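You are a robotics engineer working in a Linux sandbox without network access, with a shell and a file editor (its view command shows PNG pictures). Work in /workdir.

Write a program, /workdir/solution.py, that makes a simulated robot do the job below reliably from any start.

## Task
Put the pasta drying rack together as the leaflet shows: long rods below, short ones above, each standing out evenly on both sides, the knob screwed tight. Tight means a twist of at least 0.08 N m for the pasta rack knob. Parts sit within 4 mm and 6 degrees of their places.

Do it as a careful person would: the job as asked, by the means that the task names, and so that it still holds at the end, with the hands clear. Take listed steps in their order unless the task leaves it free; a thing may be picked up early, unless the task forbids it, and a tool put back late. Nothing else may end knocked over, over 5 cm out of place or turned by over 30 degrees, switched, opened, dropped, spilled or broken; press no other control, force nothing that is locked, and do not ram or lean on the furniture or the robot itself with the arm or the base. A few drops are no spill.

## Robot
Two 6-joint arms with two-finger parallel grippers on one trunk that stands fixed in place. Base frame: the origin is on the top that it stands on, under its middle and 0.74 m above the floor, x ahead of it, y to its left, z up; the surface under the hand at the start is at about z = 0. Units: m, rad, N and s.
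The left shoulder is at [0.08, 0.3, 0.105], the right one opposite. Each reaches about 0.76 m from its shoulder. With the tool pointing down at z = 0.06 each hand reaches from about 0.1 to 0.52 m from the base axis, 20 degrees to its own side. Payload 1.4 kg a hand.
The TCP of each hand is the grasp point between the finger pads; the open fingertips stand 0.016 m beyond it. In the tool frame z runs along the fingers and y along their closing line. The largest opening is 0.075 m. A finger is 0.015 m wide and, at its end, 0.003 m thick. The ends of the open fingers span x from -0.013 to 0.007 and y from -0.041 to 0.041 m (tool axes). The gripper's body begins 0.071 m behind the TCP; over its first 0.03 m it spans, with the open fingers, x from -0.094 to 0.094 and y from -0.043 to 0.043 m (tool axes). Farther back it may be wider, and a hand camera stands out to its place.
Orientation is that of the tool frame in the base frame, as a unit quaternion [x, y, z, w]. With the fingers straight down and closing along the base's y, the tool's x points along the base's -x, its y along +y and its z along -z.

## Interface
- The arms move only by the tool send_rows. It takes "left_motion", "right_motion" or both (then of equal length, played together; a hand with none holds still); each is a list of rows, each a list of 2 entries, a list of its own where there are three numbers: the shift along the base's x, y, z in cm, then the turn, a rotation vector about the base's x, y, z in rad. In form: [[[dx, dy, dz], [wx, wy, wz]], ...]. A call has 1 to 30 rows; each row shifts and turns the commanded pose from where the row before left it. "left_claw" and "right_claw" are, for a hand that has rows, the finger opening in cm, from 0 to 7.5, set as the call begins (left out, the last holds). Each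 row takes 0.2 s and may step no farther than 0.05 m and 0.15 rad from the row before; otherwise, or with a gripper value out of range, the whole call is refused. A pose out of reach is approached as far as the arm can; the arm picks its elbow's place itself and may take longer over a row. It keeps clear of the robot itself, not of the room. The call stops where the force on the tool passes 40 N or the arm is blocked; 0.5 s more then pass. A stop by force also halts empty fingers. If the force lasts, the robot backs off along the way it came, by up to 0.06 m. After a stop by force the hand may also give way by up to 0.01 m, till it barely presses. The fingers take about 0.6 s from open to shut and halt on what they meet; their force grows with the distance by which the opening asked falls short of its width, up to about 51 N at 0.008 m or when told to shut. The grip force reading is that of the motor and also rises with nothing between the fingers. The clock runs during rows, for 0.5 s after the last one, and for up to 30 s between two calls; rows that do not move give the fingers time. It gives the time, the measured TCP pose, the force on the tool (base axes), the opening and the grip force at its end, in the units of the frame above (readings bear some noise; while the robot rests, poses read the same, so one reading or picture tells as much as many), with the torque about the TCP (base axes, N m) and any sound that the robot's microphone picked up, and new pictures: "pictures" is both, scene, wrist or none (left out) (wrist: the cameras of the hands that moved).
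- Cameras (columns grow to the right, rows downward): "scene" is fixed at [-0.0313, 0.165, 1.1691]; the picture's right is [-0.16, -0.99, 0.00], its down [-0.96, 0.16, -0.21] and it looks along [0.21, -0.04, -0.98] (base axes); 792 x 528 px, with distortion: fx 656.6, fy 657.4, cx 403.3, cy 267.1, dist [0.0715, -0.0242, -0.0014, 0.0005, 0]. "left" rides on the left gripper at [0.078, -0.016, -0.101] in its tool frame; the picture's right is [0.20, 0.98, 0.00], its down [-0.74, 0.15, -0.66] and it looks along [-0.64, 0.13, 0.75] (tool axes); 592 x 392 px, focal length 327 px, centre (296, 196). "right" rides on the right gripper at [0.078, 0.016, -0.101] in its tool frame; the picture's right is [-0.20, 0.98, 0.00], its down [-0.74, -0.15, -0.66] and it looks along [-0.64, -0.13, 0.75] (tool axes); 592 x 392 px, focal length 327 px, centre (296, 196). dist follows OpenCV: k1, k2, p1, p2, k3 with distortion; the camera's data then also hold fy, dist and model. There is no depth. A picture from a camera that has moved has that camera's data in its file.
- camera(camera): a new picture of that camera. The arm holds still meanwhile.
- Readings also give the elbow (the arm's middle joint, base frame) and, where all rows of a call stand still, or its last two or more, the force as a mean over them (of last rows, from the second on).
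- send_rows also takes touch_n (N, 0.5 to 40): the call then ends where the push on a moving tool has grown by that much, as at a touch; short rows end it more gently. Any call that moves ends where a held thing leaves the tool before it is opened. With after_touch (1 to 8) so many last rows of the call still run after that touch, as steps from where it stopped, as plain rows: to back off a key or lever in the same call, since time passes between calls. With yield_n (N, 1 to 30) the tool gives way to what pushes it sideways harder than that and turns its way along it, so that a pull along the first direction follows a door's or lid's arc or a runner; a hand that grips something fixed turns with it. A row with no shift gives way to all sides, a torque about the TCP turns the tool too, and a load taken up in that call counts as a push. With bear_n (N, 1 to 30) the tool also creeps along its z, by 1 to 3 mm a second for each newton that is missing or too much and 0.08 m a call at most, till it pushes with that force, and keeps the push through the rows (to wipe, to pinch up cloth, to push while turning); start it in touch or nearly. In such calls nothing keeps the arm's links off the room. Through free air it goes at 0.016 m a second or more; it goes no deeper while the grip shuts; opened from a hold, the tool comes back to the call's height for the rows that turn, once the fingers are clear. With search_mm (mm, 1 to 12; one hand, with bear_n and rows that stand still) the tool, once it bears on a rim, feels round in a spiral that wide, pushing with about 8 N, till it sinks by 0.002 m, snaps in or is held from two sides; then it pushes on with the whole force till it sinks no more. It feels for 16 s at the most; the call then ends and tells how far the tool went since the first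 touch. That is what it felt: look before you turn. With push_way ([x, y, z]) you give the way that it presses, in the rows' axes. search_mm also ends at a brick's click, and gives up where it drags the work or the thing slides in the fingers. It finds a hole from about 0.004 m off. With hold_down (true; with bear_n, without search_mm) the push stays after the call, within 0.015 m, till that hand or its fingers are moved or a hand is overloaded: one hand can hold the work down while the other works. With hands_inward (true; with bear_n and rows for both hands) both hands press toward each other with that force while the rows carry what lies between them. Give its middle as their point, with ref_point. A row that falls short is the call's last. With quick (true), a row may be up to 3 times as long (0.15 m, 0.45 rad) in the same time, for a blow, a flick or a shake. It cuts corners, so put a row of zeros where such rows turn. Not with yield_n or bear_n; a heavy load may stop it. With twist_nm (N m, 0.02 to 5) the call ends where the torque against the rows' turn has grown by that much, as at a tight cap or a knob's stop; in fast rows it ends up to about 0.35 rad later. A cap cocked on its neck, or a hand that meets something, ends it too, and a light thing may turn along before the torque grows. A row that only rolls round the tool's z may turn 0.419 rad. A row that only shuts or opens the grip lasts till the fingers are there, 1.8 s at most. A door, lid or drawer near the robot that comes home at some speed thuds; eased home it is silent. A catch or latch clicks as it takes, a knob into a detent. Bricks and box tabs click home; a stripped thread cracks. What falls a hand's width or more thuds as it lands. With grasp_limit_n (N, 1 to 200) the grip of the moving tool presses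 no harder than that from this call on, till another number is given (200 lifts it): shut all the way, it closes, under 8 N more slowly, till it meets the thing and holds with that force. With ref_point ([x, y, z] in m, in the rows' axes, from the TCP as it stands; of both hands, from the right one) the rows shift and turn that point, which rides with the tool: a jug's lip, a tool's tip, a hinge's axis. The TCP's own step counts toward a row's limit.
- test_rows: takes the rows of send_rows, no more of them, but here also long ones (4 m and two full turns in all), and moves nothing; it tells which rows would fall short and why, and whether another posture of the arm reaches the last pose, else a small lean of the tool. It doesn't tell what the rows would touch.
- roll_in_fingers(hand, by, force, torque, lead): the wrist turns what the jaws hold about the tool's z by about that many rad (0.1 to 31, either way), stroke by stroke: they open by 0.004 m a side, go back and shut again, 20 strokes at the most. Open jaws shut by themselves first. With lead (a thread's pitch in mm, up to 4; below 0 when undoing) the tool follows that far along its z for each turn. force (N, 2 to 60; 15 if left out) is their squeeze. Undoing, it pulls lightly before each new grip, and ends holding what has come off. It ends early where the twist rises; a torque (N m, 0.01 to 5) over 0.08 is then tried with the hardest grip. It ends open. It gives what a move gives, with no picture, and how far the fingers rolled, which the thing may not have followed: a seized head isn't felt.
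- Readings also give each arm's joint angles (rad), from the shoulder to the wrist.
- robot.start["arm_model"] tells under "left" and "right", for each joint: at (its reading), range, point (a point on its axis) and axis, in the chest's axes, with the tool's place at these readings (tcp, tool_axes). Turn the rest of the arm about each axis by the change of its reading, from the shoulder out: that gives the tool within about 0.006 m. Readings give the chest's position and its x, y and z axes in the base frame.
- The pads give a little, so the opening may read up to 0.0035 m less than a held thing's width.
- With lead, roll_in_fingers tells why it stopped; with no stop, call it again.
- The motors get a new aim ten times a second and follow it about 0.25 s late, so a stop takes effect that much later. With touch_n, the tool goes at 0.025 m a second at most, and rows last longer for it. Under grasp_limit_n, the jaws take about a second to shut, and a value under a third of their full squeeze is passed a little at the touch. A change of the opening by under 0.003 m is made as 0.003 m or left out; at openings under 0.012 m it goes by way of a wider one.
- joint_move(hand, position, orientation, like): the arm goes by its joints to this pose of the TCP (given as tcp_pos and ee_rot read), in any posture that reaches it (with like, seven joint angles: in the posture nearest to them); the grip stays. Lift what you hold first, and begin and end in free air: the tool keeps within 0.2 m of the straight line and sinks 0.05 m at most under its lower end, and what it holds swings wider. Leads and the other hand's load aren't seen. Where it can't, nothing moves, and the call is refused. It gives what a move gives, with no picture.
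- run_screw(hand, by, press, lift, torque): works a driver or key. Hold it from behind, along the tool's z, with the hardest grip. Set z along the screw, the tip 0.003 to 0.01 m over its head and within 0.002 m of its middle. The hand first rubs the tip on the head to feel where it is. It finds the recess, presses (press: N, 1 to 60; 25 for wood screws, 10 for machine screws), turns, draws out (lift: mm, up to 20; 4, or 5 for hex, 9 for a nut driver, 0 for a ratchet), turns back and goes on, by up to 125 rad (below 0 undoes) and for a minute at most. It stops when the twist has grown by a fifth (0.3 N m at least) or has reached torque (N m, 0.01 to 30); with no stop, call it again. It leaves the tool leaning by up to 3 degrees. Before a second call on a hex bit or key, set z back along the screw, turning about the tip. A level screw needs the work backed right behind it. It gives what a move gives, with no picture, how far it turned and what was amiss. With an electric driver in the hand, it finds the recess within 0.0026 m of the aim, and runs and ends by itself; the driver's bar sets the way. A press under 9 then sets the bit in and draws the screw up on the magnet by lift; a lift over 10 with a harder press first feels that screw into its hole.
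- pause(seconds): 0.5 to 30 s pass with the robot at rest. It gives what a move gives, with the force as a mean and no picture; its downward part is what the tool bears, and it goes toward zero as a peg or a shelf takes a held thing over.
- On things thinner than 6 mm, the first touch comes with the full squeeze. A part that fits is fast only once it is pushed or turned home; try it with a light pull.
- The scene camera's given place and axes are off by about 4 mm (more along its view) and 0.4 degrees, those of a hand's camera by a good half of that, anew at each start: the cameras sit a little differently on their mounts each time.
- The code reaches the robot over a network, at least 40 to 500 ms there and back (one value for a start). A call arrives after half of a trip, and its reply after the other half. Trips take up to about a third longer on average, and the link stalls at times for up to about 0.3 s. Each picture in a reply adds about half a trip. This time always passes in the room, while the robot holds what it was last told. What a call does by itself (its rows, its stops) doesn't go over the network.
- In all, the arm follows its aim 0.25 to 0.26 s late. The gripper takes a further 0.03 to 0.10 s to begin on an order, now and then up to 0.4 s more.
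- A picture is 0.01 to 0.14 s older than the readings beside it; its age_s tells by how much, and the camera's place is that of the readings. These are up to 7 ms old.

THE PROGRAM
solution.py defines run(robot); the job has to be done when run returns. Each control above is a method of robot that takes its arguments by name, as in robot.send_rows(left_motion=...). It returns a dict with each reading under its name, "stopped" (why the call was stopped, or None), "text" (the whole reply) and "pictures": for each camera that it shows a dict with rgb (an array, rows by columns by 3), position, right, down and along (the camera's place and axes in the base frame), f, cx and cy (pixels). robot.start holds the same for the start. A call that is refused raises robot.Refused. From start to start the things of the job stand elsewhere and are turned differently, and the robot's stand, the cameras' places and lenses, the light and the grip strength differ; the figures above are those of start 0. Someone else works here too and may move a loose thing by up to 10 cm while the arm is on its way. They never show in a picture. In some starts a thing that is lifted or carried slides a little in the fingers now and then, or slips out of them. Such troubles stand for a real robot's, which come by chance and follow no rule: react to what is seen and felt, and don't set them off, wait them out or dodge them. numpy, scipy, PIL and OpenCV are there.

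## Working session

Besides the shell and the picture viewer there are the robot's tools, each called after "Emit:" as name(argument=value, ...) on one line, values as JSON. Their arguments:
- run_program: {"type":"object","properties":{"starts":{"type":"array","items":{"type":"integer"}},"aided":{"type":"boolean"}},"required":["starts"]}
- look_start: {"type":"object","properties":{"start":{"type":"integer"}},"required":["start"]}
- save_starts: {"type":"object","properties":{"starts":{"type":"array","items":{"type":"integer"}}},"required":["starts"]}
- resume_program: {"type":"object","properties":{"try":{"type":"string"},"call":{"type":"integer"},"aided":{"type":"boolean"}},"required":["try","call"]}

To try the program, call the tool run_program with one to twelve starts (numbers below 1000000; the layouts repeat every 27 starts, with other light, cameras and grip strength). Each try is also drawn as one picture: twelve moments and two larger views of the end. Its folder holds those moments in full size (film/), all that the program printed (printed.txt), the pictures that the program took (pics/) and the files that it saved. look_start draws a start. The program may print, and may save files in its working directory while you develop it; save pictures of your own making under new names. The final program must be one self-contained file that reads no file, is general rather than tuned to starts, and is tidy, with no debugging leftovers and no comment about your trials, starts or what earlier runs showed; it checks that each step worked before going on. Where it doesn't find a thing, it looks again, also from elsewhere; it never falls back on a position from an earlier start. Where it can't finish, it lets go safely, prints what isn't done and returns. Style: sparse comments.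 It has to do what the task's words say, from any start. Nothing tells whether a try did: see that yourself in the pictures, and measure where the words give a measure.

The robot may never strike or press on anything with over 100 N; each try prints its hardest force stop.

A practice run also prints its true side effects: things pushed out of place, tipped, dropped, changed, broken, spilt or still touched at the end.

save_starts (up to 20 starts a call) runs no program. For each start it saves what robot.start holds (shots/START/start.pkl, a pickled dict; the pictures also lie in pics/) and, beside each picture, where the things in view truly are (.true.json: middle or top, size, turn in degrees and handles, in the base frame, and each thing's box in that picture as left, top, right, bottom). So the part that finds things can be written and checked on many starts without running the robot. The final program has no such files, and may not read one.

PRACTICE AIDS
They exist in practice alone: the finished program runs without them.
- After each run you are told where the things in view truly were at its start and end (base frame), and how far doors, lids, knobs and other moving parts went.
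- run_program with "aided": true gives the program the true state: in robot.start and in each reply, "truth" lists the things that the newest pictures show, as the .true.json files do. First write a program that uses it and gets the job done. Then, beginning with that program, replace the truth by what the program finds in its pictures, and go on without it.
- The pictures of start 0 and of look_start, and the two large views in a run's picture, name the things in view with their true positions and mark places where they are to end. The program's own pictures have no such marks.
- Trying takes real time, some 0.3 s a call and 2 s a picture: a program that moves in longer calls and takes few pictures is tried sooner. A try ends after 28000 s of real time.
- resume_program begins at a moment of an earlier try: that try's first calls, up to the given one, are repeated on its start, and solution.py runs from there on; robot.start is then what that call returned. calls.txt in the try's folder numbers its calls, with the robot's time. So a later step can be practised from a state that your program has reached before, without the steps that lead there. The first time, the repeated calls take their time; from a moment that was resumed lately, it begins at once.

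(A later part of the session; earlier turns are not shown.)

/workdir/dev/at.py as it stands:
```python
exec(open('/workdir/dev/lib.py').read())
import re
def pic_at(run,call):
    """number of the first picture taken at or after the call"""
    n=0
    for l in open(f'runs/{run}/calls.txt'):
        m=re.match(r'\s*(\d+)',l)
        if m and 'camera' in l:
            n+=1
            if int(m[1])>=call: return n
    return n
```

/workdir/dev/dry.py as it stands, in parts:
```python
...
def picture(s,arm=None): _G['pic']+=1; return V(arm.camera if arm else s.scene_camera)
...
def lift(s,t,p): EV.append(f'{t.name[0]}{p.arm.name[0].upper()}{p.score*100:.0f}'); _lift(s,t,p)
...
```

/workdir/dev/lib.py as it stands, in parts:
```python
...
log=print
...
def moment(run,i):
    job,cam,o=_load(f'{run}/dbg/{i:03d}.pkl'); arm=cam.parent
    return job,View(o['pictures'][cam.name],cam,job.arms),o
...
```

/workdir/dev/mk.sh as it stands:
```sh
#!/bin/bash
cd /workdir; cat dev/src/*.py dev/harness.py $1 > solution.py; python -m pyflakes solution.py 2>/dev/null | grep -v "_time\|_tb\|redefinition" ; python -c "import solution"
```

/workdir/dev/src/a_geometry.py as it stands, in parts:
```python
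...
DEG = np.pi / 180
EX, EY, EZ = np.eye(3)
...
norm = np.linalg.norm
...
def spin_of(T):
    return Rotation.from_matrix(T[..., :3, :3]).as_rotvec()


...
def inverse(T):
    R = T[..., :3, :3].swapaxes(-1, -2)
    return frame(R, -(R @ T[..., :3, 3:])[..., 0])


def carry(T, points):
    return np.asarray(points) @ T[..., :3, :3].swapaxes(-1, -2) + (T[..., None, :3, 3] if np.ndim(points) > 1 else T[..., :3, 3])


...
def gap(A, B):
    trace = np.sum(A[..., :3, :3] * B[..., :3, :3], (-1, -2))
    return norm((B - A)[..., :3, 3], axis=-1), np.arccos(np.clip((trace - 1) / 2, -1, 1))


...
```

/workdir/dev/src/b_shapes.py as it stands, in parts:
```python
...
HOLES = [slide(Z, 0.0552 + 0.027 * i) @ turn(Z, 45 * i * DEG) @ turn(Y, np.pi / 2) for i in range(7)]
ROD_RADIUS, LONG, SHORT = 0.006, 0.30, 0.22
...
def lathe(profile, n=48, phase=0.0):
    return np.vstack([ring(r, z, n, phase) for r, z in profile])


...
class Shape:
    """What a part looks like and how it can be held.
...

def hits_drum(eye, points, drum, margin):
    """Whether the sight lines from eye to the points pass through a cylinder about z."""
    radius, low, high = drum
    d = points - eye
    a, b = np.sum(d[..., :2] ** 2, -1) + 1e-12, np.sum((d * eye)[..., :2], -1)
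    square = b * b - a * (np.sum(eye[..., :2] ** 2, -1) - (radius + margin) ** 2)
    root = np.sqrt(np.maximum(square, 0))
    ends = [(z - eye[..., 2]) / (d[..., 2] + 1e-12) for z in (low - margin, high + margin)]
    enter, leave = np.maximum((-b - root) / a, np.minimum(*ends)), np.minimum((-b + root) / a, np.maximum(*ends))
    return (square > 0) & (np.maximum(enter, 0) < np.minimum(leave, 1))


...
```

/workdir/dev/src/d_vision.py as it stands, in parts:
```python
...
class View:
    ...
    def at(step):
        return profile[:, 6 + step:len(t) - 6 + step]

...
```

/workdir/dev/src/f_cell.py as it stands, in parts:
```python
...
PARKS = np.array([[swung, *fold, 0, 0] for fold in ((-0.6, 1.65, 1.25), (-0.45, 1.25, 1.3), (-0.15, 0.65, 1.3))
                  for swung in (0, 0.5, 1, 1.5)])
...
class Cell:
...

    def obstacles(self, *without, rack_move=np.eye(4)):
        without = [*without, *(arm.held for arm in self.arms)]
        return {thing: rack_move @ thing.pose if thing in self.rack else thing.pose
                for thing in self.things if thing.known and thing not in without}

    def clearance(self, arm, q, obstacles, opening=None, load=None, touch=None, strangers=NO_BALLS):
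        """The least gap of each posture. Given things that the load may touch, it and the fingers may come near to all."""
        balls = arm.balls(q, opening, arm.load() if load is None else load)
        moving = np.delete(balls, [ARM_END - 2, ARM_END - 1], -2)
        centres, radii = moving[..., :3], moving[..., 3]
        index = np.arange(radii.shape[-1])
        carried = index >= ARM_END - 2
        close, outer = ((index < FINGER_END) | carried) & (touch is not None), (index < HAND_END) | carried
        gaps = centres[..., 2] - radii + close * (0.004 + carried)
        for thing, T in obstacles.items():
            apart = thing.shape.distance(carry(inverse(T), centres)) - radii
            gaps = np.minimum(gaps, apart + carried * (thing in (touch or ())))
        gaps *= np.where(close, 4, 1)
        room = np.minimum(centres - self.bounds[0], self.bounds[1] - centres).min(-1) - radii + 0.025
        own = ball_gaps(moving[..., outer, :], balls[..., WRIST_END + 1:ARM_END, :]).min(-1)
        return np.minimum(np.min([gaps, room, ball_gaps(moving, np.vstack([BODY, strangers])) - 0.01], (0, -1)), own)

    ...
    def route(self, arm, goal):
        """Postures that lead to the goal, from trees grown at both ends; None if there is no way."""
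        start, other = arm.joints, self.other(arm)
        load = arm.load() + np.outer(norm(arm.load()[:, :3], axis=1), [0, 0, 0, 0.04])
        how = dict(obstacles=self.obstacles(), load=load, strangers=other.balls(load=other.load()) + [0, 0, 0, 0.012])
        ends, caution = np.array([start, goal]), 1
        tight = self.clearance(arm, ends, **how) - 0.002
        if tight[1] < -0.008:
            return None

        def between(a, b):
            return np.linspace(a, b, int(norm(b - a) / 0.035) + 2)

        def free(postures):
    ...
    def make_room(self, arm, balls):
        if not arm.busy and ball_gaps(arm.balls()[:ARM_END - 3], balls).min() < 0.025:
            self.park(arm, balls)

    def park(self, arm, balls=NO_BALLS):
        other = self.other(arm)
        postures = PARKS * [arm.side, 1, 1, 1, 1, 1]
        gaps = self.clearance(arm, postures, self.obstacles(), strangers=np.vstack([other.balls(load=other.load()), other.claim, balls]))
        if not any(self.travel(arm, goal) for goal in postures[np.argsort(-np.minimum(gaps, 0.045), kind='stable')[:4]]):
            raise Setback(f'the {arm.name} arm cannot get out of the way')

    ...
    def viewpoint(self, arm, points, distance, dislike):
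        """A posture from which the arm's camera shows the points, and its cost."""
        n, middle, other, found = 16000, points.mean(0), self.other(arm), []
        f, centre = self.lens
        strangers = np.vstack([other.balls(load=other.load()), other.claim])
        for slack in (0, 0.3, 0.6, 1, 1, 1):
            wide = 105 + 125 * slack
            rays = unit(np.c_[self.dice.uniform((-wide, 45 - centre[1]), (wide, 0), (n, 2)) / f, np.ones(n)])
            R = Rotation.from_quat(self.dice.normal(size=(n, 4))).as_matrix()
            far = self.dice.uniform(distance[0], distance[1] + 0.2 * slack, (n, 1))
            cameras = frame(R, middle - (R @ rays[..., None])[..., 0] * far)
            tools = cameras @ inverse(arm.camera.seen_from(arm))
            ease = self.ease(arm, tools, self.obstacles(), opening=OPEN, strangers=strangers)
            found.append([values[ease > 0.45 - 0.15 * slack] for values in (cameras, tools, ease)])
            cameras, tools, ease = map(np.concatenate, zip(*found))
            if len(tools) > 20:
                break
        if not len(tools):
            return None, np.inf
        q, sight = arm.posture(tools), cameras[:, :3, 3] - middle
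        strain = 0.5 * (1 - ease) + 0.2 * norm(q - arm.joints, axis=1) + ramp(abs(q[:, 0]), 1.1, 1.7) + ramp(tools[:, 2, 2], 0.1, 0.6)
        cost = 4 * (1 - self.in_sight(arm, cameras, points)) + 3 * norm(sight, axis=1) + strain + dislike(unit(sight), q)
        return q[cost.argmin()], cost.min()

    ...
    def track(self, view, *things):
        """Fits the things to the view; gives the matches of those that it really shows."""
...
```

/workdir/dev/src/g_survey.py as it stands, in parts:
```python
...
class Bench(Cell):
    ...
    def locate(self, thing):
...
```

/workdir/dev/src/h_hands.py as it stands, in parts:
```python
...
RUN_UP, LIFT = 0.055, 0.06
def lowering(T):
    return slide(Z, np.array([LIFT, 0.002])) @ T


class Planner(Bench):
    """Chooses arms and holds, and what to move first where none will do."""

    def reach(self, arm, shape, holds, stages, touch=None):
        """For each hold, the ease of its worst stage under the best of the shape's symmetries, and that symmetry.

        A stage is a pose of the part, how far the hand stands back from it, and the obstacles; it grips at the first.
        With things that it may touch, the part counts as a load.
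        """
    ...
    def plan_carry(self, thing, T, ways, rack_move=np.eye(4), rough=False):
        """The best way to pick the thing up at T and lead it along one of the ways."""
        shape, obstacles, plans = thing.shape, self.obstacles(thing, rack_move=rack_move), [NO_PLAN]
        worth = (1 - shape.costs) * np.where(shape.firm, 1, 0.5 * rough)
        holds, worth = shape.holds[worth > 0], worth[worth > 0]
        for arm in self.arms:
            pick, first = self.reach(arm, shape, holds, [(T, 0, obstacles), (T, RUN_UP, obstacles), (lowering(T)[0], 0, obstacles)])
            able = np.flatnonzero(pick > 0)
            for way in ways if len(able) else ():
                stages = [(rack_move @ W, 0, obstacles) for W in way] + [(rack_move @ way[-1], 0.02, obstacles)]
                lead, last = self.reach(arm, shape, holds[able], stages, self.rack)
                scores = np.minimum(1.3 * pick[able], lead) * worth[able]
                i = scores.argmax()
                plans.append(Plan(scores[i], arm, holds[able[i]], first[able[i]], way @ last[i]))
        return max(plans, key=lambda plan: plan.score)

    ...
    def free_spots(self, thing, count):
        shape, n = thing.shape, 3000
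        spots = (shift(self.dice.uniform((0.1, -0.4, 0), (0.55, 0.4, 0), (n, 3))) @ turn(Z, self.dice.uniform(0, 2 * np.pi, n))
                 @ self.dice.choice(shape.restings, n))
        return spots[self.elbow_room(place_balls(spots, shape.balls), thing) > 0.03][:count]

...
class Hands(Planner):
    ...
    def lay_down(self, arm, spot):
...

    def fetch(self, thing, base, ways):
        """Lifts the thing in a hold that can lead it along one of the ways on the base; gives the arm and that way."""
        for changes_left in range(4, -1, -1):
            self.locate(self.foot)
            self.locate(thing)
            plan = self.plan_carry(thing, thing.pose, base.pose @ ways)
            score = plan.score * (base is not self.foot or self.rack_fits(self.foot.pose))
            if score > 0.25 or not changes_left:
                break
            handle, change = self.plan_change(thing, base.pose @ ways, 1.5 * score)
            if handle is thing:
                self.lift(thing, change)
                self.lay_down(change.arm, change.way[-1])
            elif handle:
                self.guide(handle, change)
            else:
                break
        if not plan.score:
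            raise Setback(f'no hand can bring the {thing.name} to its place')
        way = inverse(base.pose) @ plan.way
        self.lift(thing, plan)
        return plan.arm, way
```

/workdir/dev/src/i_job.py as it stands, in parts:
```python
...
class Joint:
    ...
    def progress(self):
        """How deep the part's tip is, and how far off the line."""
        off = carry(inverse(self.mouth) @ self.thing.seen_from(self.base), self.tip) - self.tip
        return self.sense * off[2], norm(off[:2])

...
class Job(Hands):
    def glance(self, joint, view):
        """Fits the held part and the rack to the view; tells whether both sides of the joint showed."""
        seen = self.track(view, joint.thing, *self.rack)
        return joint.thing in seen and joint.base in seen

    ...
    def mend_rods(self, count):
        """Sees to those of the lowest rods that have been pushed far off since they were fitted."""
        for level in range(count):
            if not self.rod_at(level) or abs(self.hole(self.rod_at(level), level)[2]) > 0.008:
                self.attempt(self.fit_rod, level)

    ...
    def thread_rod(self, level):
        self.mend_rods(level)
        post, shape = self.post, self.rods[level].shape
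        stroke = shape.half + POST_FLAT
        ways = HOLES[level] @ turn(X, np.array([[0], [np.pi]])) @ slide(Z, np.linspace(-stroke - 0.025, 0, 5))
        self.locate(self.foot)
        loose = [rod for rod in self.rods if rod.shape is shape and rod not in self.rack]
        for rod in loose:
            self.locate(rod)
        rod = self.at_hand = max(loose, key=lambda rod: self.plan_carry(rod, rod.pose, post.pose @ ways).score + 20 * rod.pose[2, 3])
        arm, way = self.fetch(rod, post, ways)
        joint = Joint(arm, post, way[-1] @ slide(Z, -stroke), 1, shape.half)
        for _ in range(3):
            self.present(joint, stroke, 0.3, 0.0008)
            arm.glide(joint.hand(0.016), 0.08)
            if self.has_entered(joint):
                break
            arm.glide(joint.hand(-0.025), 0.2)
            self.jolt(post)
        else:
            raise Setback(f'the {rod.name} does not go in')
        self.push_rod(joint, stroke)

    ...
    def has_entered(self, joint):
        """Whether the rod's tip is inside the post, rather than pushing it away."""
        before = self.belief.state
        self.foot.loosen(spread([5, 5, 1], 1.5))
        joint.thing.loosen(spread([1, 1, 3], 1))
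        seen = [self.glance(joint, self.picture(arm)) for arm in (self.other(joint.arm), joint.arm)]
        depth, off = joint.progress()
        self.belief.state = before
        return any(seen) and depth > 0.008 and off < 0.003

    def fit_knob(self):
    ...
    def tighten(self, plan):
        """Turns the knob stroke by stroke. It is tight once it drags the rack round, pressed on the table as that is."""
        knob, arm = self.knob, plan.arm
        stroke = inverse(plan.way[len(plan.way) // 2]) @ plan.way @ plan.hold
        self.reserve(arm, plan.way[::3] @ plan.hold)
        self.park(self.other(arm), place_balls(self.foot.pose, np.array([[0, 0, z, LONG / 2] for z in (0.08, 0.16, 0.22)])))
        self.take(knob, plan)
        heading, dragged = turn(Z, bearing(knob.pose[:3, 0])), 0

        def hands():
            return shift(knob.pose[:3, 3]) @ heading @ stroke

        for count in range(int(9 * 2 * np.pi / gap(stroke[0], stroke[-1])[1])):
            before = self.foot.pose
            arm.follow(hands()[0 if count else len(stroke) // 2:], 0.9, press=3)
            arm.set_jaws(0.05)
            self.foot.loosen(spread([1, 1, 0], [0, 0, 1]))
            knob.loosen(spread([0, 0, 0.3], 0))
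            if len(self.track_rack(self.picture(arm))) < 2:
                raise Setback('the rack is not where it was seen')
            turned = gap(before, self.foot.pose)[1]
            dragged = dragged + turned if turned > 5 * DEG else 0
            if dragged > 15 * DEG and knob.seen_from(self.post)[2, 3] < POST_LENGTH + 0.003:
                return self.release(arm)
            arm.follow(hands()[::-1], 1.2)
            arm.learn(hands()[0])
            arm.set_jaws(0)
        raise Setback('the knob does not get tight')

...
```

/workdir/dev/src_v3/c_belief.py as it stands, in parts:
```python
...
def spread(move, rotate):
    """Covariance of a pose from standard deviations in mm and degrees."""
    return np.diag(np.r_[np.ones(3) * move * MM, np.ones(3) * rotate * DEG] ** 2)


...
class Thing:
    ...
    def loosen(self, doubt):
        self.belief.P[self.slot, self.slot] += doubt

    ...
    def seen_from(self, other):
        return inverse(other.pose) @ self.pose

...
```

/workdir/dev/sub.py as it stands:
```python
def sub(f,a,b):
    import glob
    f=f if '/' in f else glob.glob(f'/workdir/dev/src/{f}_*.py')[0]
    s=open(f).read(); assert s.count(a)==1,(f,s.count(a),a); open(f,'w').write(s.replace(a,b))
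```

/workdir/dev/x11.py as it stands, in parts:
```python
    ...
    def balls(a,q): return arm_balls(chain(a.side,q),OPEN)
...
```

View /workdir/dev/v.png

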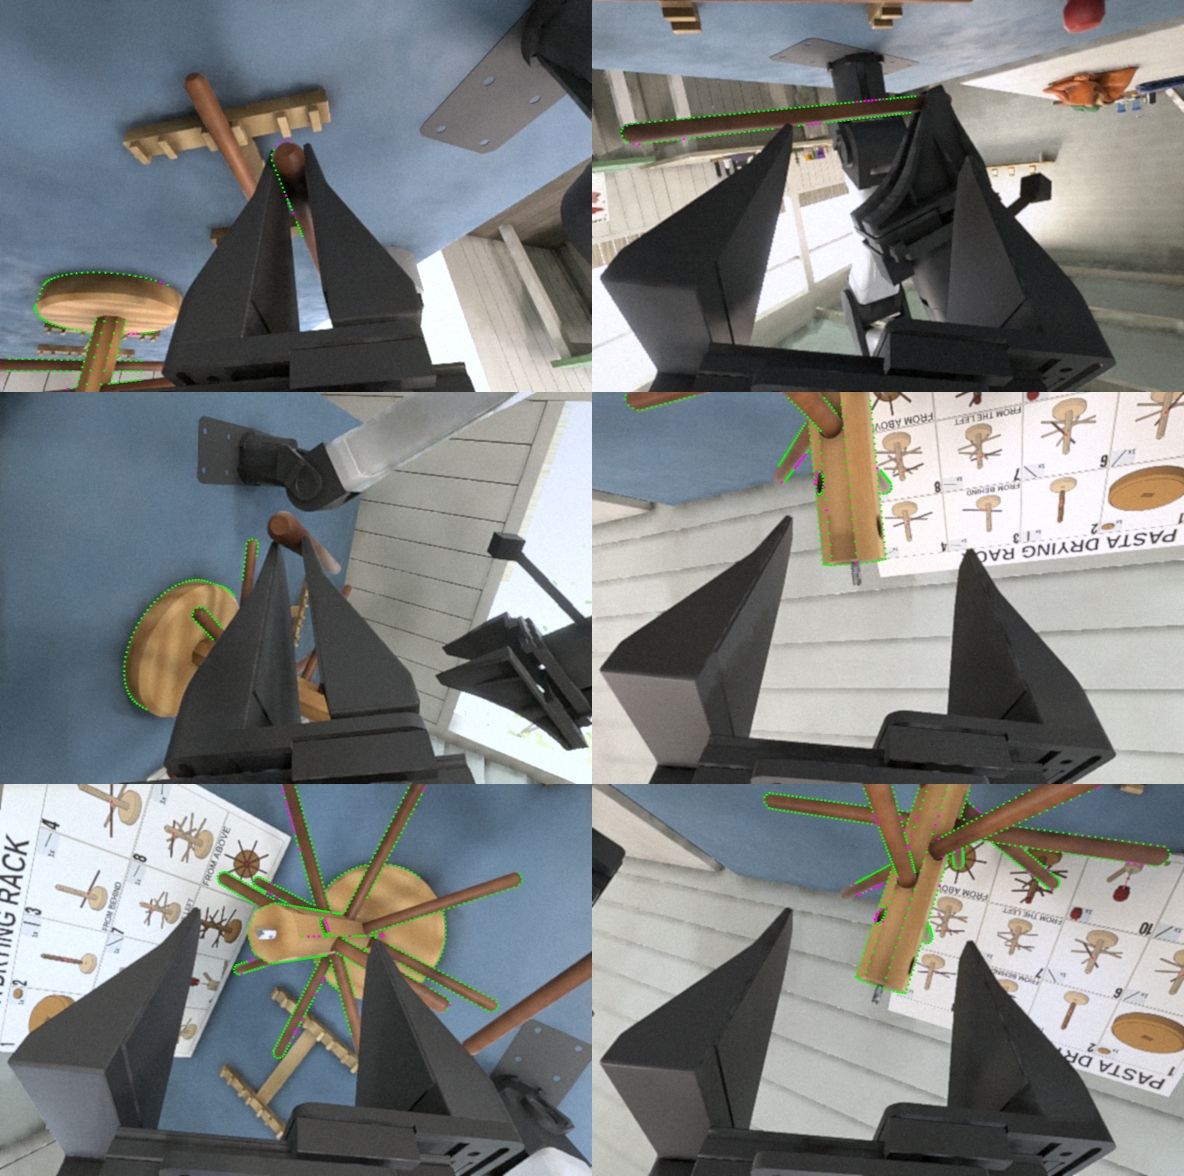

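```bash
cd /workdir && cp -r dev/src dev/src_v4 && cat dev/sub.py && python - <<'E'
exec(open('dev/sub.py').read())
sub('i','''        before = self.belief.state
        self.foot.loosen(spread([5, 5, 1], 1.5))
        joint.thing.loosen(spread([1, 1, 3], 1))
        seen = [self.glance(joint, self.picture(arm)) for arm in (self.other(joint.arm), joint.arm)]
        depth, off = joint.progress()
        self.belief.state = before
        return any(seen) and depth > 0.008 and off < 0.003
''','''        view = self.picture(self.other(joint.arm))
        before, least = self.belief.state, max(joint.progress()[0] - 0.004, 0.008)
        self.foot.loosen(spread([5, 5, 1], 1.5))
        joint.thing.loosen(spread(1, 1))
        deep = self.post in self.track(view, *self.rack) and joint.progress()[0] > least
        in_line = joint.thing in self.track(view, joint.thing) and joint.progress()[1] < 0.006
        self.belief.state = before
        return deep and in_line
''')
sub('i','''            turned = gap(before, self.foot.pose)[1]
            dragged = dragged + turned if turned > 5 * DEG else 0
            if dragged > 15 * DEG and knob''','''            dragged = dragged + 1 if spin_of(inverse(before) @ self.foot.pose)[2] < -5 * DEG else 0
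            if dragged > 1 and knob''')
sub('i','''        self.mend_rods(level)
        post, shape''','''        self.mend_rods(level)
        self.keep_knob_in_reach()
        post, shape''')
sub('h','''            pick, first = self.reach(arm, shape, holds, [(T, 0, obstacles), (T, RUN_UP, obstacles), (lowering(T)[0], 0, obstacles)])
''','''            pick, first = self.reach(arm, shape, holds, picking(T, obstacles))
''')
sub('h','''class Planner(Bench):''','''def picking(T, obstacles):
    return [(T, 0, obstacles), (T, RUN_UP, obstacles), (lowering(T)[0], 0, obstacles)]


class Planner(Bench):''')
sub('h','''    def fetch(self, thing, base, ways):''','''    def keep_knob_in_reach(self):
        """Stands the knob elsewhere if the finished rack could bar the way to it."""
        knob, shape = self.knob, self.knob.shape

        def access(T):
            stages = picking(T, {**self.obstacles(knob, *self.rods), Crown: self.foot.pose})
            return max(self.reach(arm, shape, shape.holds, stages)[0].max() for arm in self.arms)

        if knob not in self.rack and access(knob.pose) < 0.05:
            self.at_hand = knob
            self.locate(knob)
            spots = (T for T in self.free_spots(knob, 300) if T[2, 2] > 0.9 and access(T) > 0.65)
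            plan = self.plan_carry(knob, knob.pose, [lowering(T) for T in itertools.islice(spots, 25)])
            if plan.score > 0.1:
                self.lift(knob, plan)
                self.lay_down(plan.arm, plan.way[-1])

    def fetch(self, thing, base, ways):''')
sub('b','''def hits_drum(''','''class Crown:
    """The room that a finished rack may take up, however it is turned and if it is shifted a little."""

    shape = Shape('rod', [lathe([(length / 2 + 0.04, z) for z in (0, top)]) for length, top in ((LONG, 0.175), (SHORT, 0.26))], None)


def hits_drum(''')
sub('f','''ARM_END, :]).min(-1)
''','''ARM_END, :]).min(-1) - 0.012
''')
sub('f','''    def obstacles(self''','''    def stranger(self, arm):
        """The other arm's balls, widened by the distance that the robot keeps between its arms."""
        other = self.other(arm)
        return other.balls(load=other.load()) + [0, 0, 0, 0.016]

    def obstacles(self''')
sub('f','''        start, other = arm.joints, self.other(arm)
        load = arm.load() + np.outer(norm(arm.load()[:, :3], axis=1), [0, 0, 0, 0.04])
        how = dict(obstacles=self.obstacles(), load=load, strangers=other.balls(load=other.load()) + [0, 0, 0, 0.012])
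''','''        start, load = arm.joints, arm.load() + np.outer(norm(arm.load()[:, :3], axis=1), [0, 0, 0, 0.04])
        how = dict(obstacles=self.obstacles(), load=load, strangers=self.stranger(arm))
''')
sub('f','balls).min() < 0.025:','balls).min() < 0.05:')
sub('f','''        other = self.other(arm)
        postures = PARKS * [arm.side, 1, 1, 1, 1, 1]
        gaps = self.clearance(arm, postures, self.obstacles(), strangers=np.vstack([other.balls(load=other.load()), other.claim, balls]))
''','''        postures = PARKS * [arm.side, 1, 1, 1, 1, 1]
        gaps = self.clearance(arm, postures, self.obstacles(), strangers=np.vstack([self.stranger(arm), self.other(arm).claim, balls]))
''')
sub('f','''        n, middle, other, found = 16000, points.mean(0), self.other(arm), []
        f, centre = self.lens
        strangers = np.vstack([other.balls(load=other.load()), other.claim])
''','''        n, middle, found, (f, centre) = 16000, points.mean(0), [], self.lens
        strangers = np.vstack([self.stranger(arm), self.other(arm).claim])
''')
sub('h','''        if knob not in self.rack and access''','''        if knob not in self.rack and access''')
E
dev/mk.sh dev/x10.py
cat > dev/t52.py <<'E'
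exec(open('/workdir/dev/at.py').read())
n=0; ok=[]
for d in sorted(sum((glob.glob(f'runs/{r}_*') for r in sys.argv[1:]),[])):
    L=open(d+'/log.txt').read().split('\n')
    for l in L:
        if 'has_entered done' in l:
            k=pic_at(d[5:],int(l.split()[0][1:])); b,v,o=moment(d,k-1)
            rod=b.at_hand; tip=carry(rod.seen_from(b.post),rod.shape.half*EZ); H=min(HOLES,key=lambda H:abs(H[2,3]-tip[2]))
            b.track(v,*b.rack); s=rod in b.track(v,rod); off=norm(carry(inverse(H)@rod.seen_from(b.post),rod.shape.half*EZ)[:2])*1e3
            if not s or off>3.5: print(d[5:],l.split()[0],l.split()[-1],s,round(off,1))
E
(python dev/t52.py 029 > /tmp/a.txt &  python dev/t52.py 030 > /tmp/b.txt; wait); cat /tmp/a.txt /tmp/b.txt
```

```text
def sub(f,a,b):
    import glob
    f=f if '/' in f else glob.glob(f'/workdir/dev/src/{f}_*.py')[0]
    s=open(f).read(); assert s.count(a)==1,(f,s.count(a),a); open(f,'w').write(s.replace(a,b))
029_start17 [134 True True 3.5
030_start41 [398 False True 7.6
030_start48 [167 False True 7.0
030_start49 [179 True True 3.7
030_start50 [263 False True 3.9
```

```bash
cd /workdir && (TRIES=4 python dev/dry.py 3 22 23 0 1 2 4 5 6 7 8 9 10 11 > /tmp/a.txt 2>&1 &  TRIES=4 python dev/dry.py 24 13 12 14 15 16 17 18 19 20 21 25 26 > /tmp/b.txt 2>&1; wait); cat /tmp/a.txt /tmp/b.txt
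```

```text
Still running in the background as job /tmp/bash_jobs.1000/4f361d0e82ec (pid 9160).
```

```bash
cat /tmp/a.txt /tmp/b.txt | cut -c1-420
```

```text
3 pR67 kL33 LAY lL77 lL36 <p 0cm 25> lL63 lL53 sR73 <p 0cm 25> sL66 sL72 kL13 orbit76l | sim 883 pics 136 cpu 94
22 pR46 LAY pL37 kR33 LAY lR55 lL59 <p 0cm 25> lL74 lL67 sR57 <p 0cm 50> sR72 sR72 kR20 orbit104r | sim 1158 pics 179 cpu 125
23 <f 7cm 50> pR77 LAY pR34 lR65 <p 0cm 50> lL71 lR52 lR31 <p 0cm 25> sR70 sR63 sR41 kR16 orbit90r | sim 1072 pics 170 cpu 107
0 pR88 lL44 lL86 lL66 lL40 sR39 <p 0cm 50> sR65 sR83 kR22 orbit104r | sim 899 pics 149 cpu 72
1 <f 4cm 25> pR26 LAY pR49 lL27 <p 0cm 50> lL84 <p 0cm 25> lL75 <p 0cm 50> lL77 sR68 sR82 <p 0cm 25> sR62 kR81 LAY kL16 orbit90l | sim 1120 pics 173 cpu 133
2 <f 0cm 25> pR42 lL73 <p 0cm 25> lL65 lL87 lL75 sR79 sR82 sR29 kR72 LAY kL36 orbit104l | sim 946 pics 149 cpu 66
4 pR84 lL67 <p 3cm 50> lL64 <p 0cm 75> lL58 lL76 sR58 sR82 <p 0cm 50> sR67 kR79 LAY kL27 orbit104r | sim 960 pics 152 cpu 85
5 pR28 lL84 <p 4cm 25> lL56 <p 0cm 75> lL54 lR28 sR73 sR44 <p 0cm 50> sR58 kR20 orbit104r | sim 971 pics 164 cpu 80
6 <f 4cm 0> pR85 <p 0cm 25> lL65 lL71 lL80 <p 0cm 50> lL83 sR71 sR83 sR41 kR16 orbit104r | sim 909 pics 150 cpu 63
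7 <f 4cm 0> pR84 lL65 <p 0cm 50> lL69 <p 0cm 50> lL77 <p 0cm 25> lL67 sR75 sR82 sR50 kR18 orbit90l | sim 1007 pics 166 cpu 71
8 <f 3cm 25> pR61 <p 0cm 50> lL84 lL40 lL32 <p 0cm 50> lL67 sR79 sR82 sR57 kR27 LAY kR32 orbit104r | sim 874 pics 143 cpu 56
9 pR82 lL74 <p 3cm 50> lL68 <p 0cm 50> lL73 <p 0cm 50> lL79 sR79 sR60 sR71 kL64 LAY kL36 orbit104l | sim 941 pics 151 cpu 68
Traceback (most recent call last):
  File "/workdir/dev/dry.py", line 39, in att
    return f(*a)
  File "/workdir/dev/src/i_job.py", line 143, in fit_rod
    raise Setback(f'the {rod.name} does not get even')
Setback: the long rod does not get even

During handling of the above exception, another exception occurred:

Traceback (most recent call last):
  File "/workdir/dev/dry.py", line 46, in <module>
    for i in range(7): att(b.fit_rod,i)
                       ~~~^^^^^^^^^^^^^
  File "/workdir/dev/dry.py", line 42, in att
    EV.append(f'!!{e} @{_tb.extract_tb(e.__traceback__)[-3].name}/{_tb.extract_tb(e.__traceback__)[-2].name}!!')
                        ~~~~~~~~~~~~~~~~~~~~~~~~~~~~~~~^^^^
IndexError: list index out of range
24 pR69 lL74 <p 0cm 50> lL68 <p 0cm 50> lL64 <p 0cm 50> lL71 sR58 sL35 sL71 kL16 orbit90l | sim 979 pics 147 cpu 86
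13 pR26 lL65 lL82 lL73 <p 0cm 50> lL66 sR79 sR59 <p 0cm 75> sR54 kR36 orbit104r | sim 860 pics 143 cpu 53
12 <f 0cm 50> pR66 lL67 lL81 lL55 <p 0cm 50> lL68 sL78 sR51 <p 0cm 25> sL72 kL36 orbit104l | sim 892 pics 142 cpu 54
Traceback (most recent call last):
  File "/workdir/dev/dry.py", line 39, in att
    return f(*a)
  File "/workdir/dev/src/i_job.py", line 143, in fit_rod
    raise Setback(f'the {rod.name} does not get even')
Setback: the short rod does not get even

During handling of the above exception, another exception occurred:

Traceback (most recent call last):
  File "/workdir/dev/dry.py", line 46, in <module>
    for i in range(7): att(b.fit_rod,i)
                       ~~~^^^^^^^^^^^^^
  File "/workdir/dev/dry.py", line 42, in att
    EV.append(f'!!{e} @{_tb.extract_tb(e.__traceback__)[-3].name}/{_tb.extract_tb(e.__traceback__)[-2].name}!!')
                        ~~~~~~~~~~~~~~~~~~~~~~~~~~~~~~~^^^^
IndexError: list index out of range
```

```bash
cd /workdir && sed -i "s/@{_tb.extract_tb(e.__traceback__)\[-3\].name}\/{_tb.extract_tb(e.__traceback__)\[-2\].name}/@{[f.name for f in _tb.extract_tb(e.__traceback__)[-3:]]}/" dev/dry.py && (TRIES=4 python dev/dry.py 10 11 14 15 16 17 > /tmp/a.txt 2>&1 &  TRIES=4 python dev/dry.py 18 19 20 21 25 26 > /tmp/b.txt 2>&1; wait); cat /tmp/a.txt /tmp/b.txt
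```

```text
10 pR86 lL67 <p 0cm 75> lL70 <p 0cm 25> lL71 <p 3cm 50> lL66 !!the long rod does not get even @['att', 'fit_rod']!! sR79 sR57 <p 6cm 25> sL52 kR63 LAY kL36 orbit90l | sim 1207 pics 199 cpu 85
11 <f 0cm 25> pR59 lL85 lL71 <p 0cm 50> lL77 <p 0cm 50> lL77 sR76 sR72 sR25 kR39 LAY kL21 orbit90l | sim 1048 pics 168 cpu 93
14 <f 6cm 50> pR65 lL47 <p 0cm 75> lL83 lL42 <p 0cm 75> lL85 sR74 sR68 sR30 !!the short rod does not get even @['att', 'fit_rod']!! kR81 LAY kR81 LAY kL16 orbit76l | sim 1186 pics 185 cpu 115
15 pR88 lL82 lL61 lL41 lL63 sL77 sR83 sL52 kR16 orbit90r | sim 780 pics 134 cpu 76
16 pR34 <p 0cm 50> lL84 <p 0cm 25> lL77 <p 4cm 25> lL66 <p 3cm 50> lL70 sR79 sR57 <p 3cm 25> sR81 kR72 LAY kL16 orbit104l | sim 1075 pics 175 cpu 121
17 <f 0cm 50> pR77 <p 3cm 50> lL84 lL39 lL41 <p 0cm 25> lL69 sR31 sR82 sR71 kR35 orbit104r | sim 1064 pics 183 cpu 58
18 pR82 lL49 <p 0cm 75> lL84 lL29 lL26 sR64 sR68 sL54 kR5 LAY kL16 orbit104r | sim 838 pics 135 cpu 96
19 pR51 LAY pR86 lL54 lL84 lL51 <p 0cm 50> lL65 sR73 sR83 sR63 kR81 LAY kL16 orbit104l | sim 966 pics 158 cpu 116
20 pR76 <p 0cm 50> lL77 lL77 <p 3cm 25> lL62 <p 0cm 50> lL52 sR73 sR57 <p 0cm 25> sR57 kR66 LAY kL16 orbit104l | sim 988 pics 171 cpu 113
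21 <f 0cm 25> pR39 lL67 <p 0cm 25> lL65 lL86 lL58 sR79 sR33 <p 3cm 50> sR41 kR16 LAY kL32 orbit104r | sim 977 pics 157 cpu 79
25 pR80 lL81 lL45 <p 0cm 75> lL84 lL31 sR79 sR40 sR60 kR81 LAY kL36 orbit104r | sim 881 pics 140 cpu 62
26 pR82 lL84 lL47 <p 0cm 50> lL71 lL63 sR79 sR50 sR77 kL29 orbit104l | sim 987 pics 163 cpu 58
```

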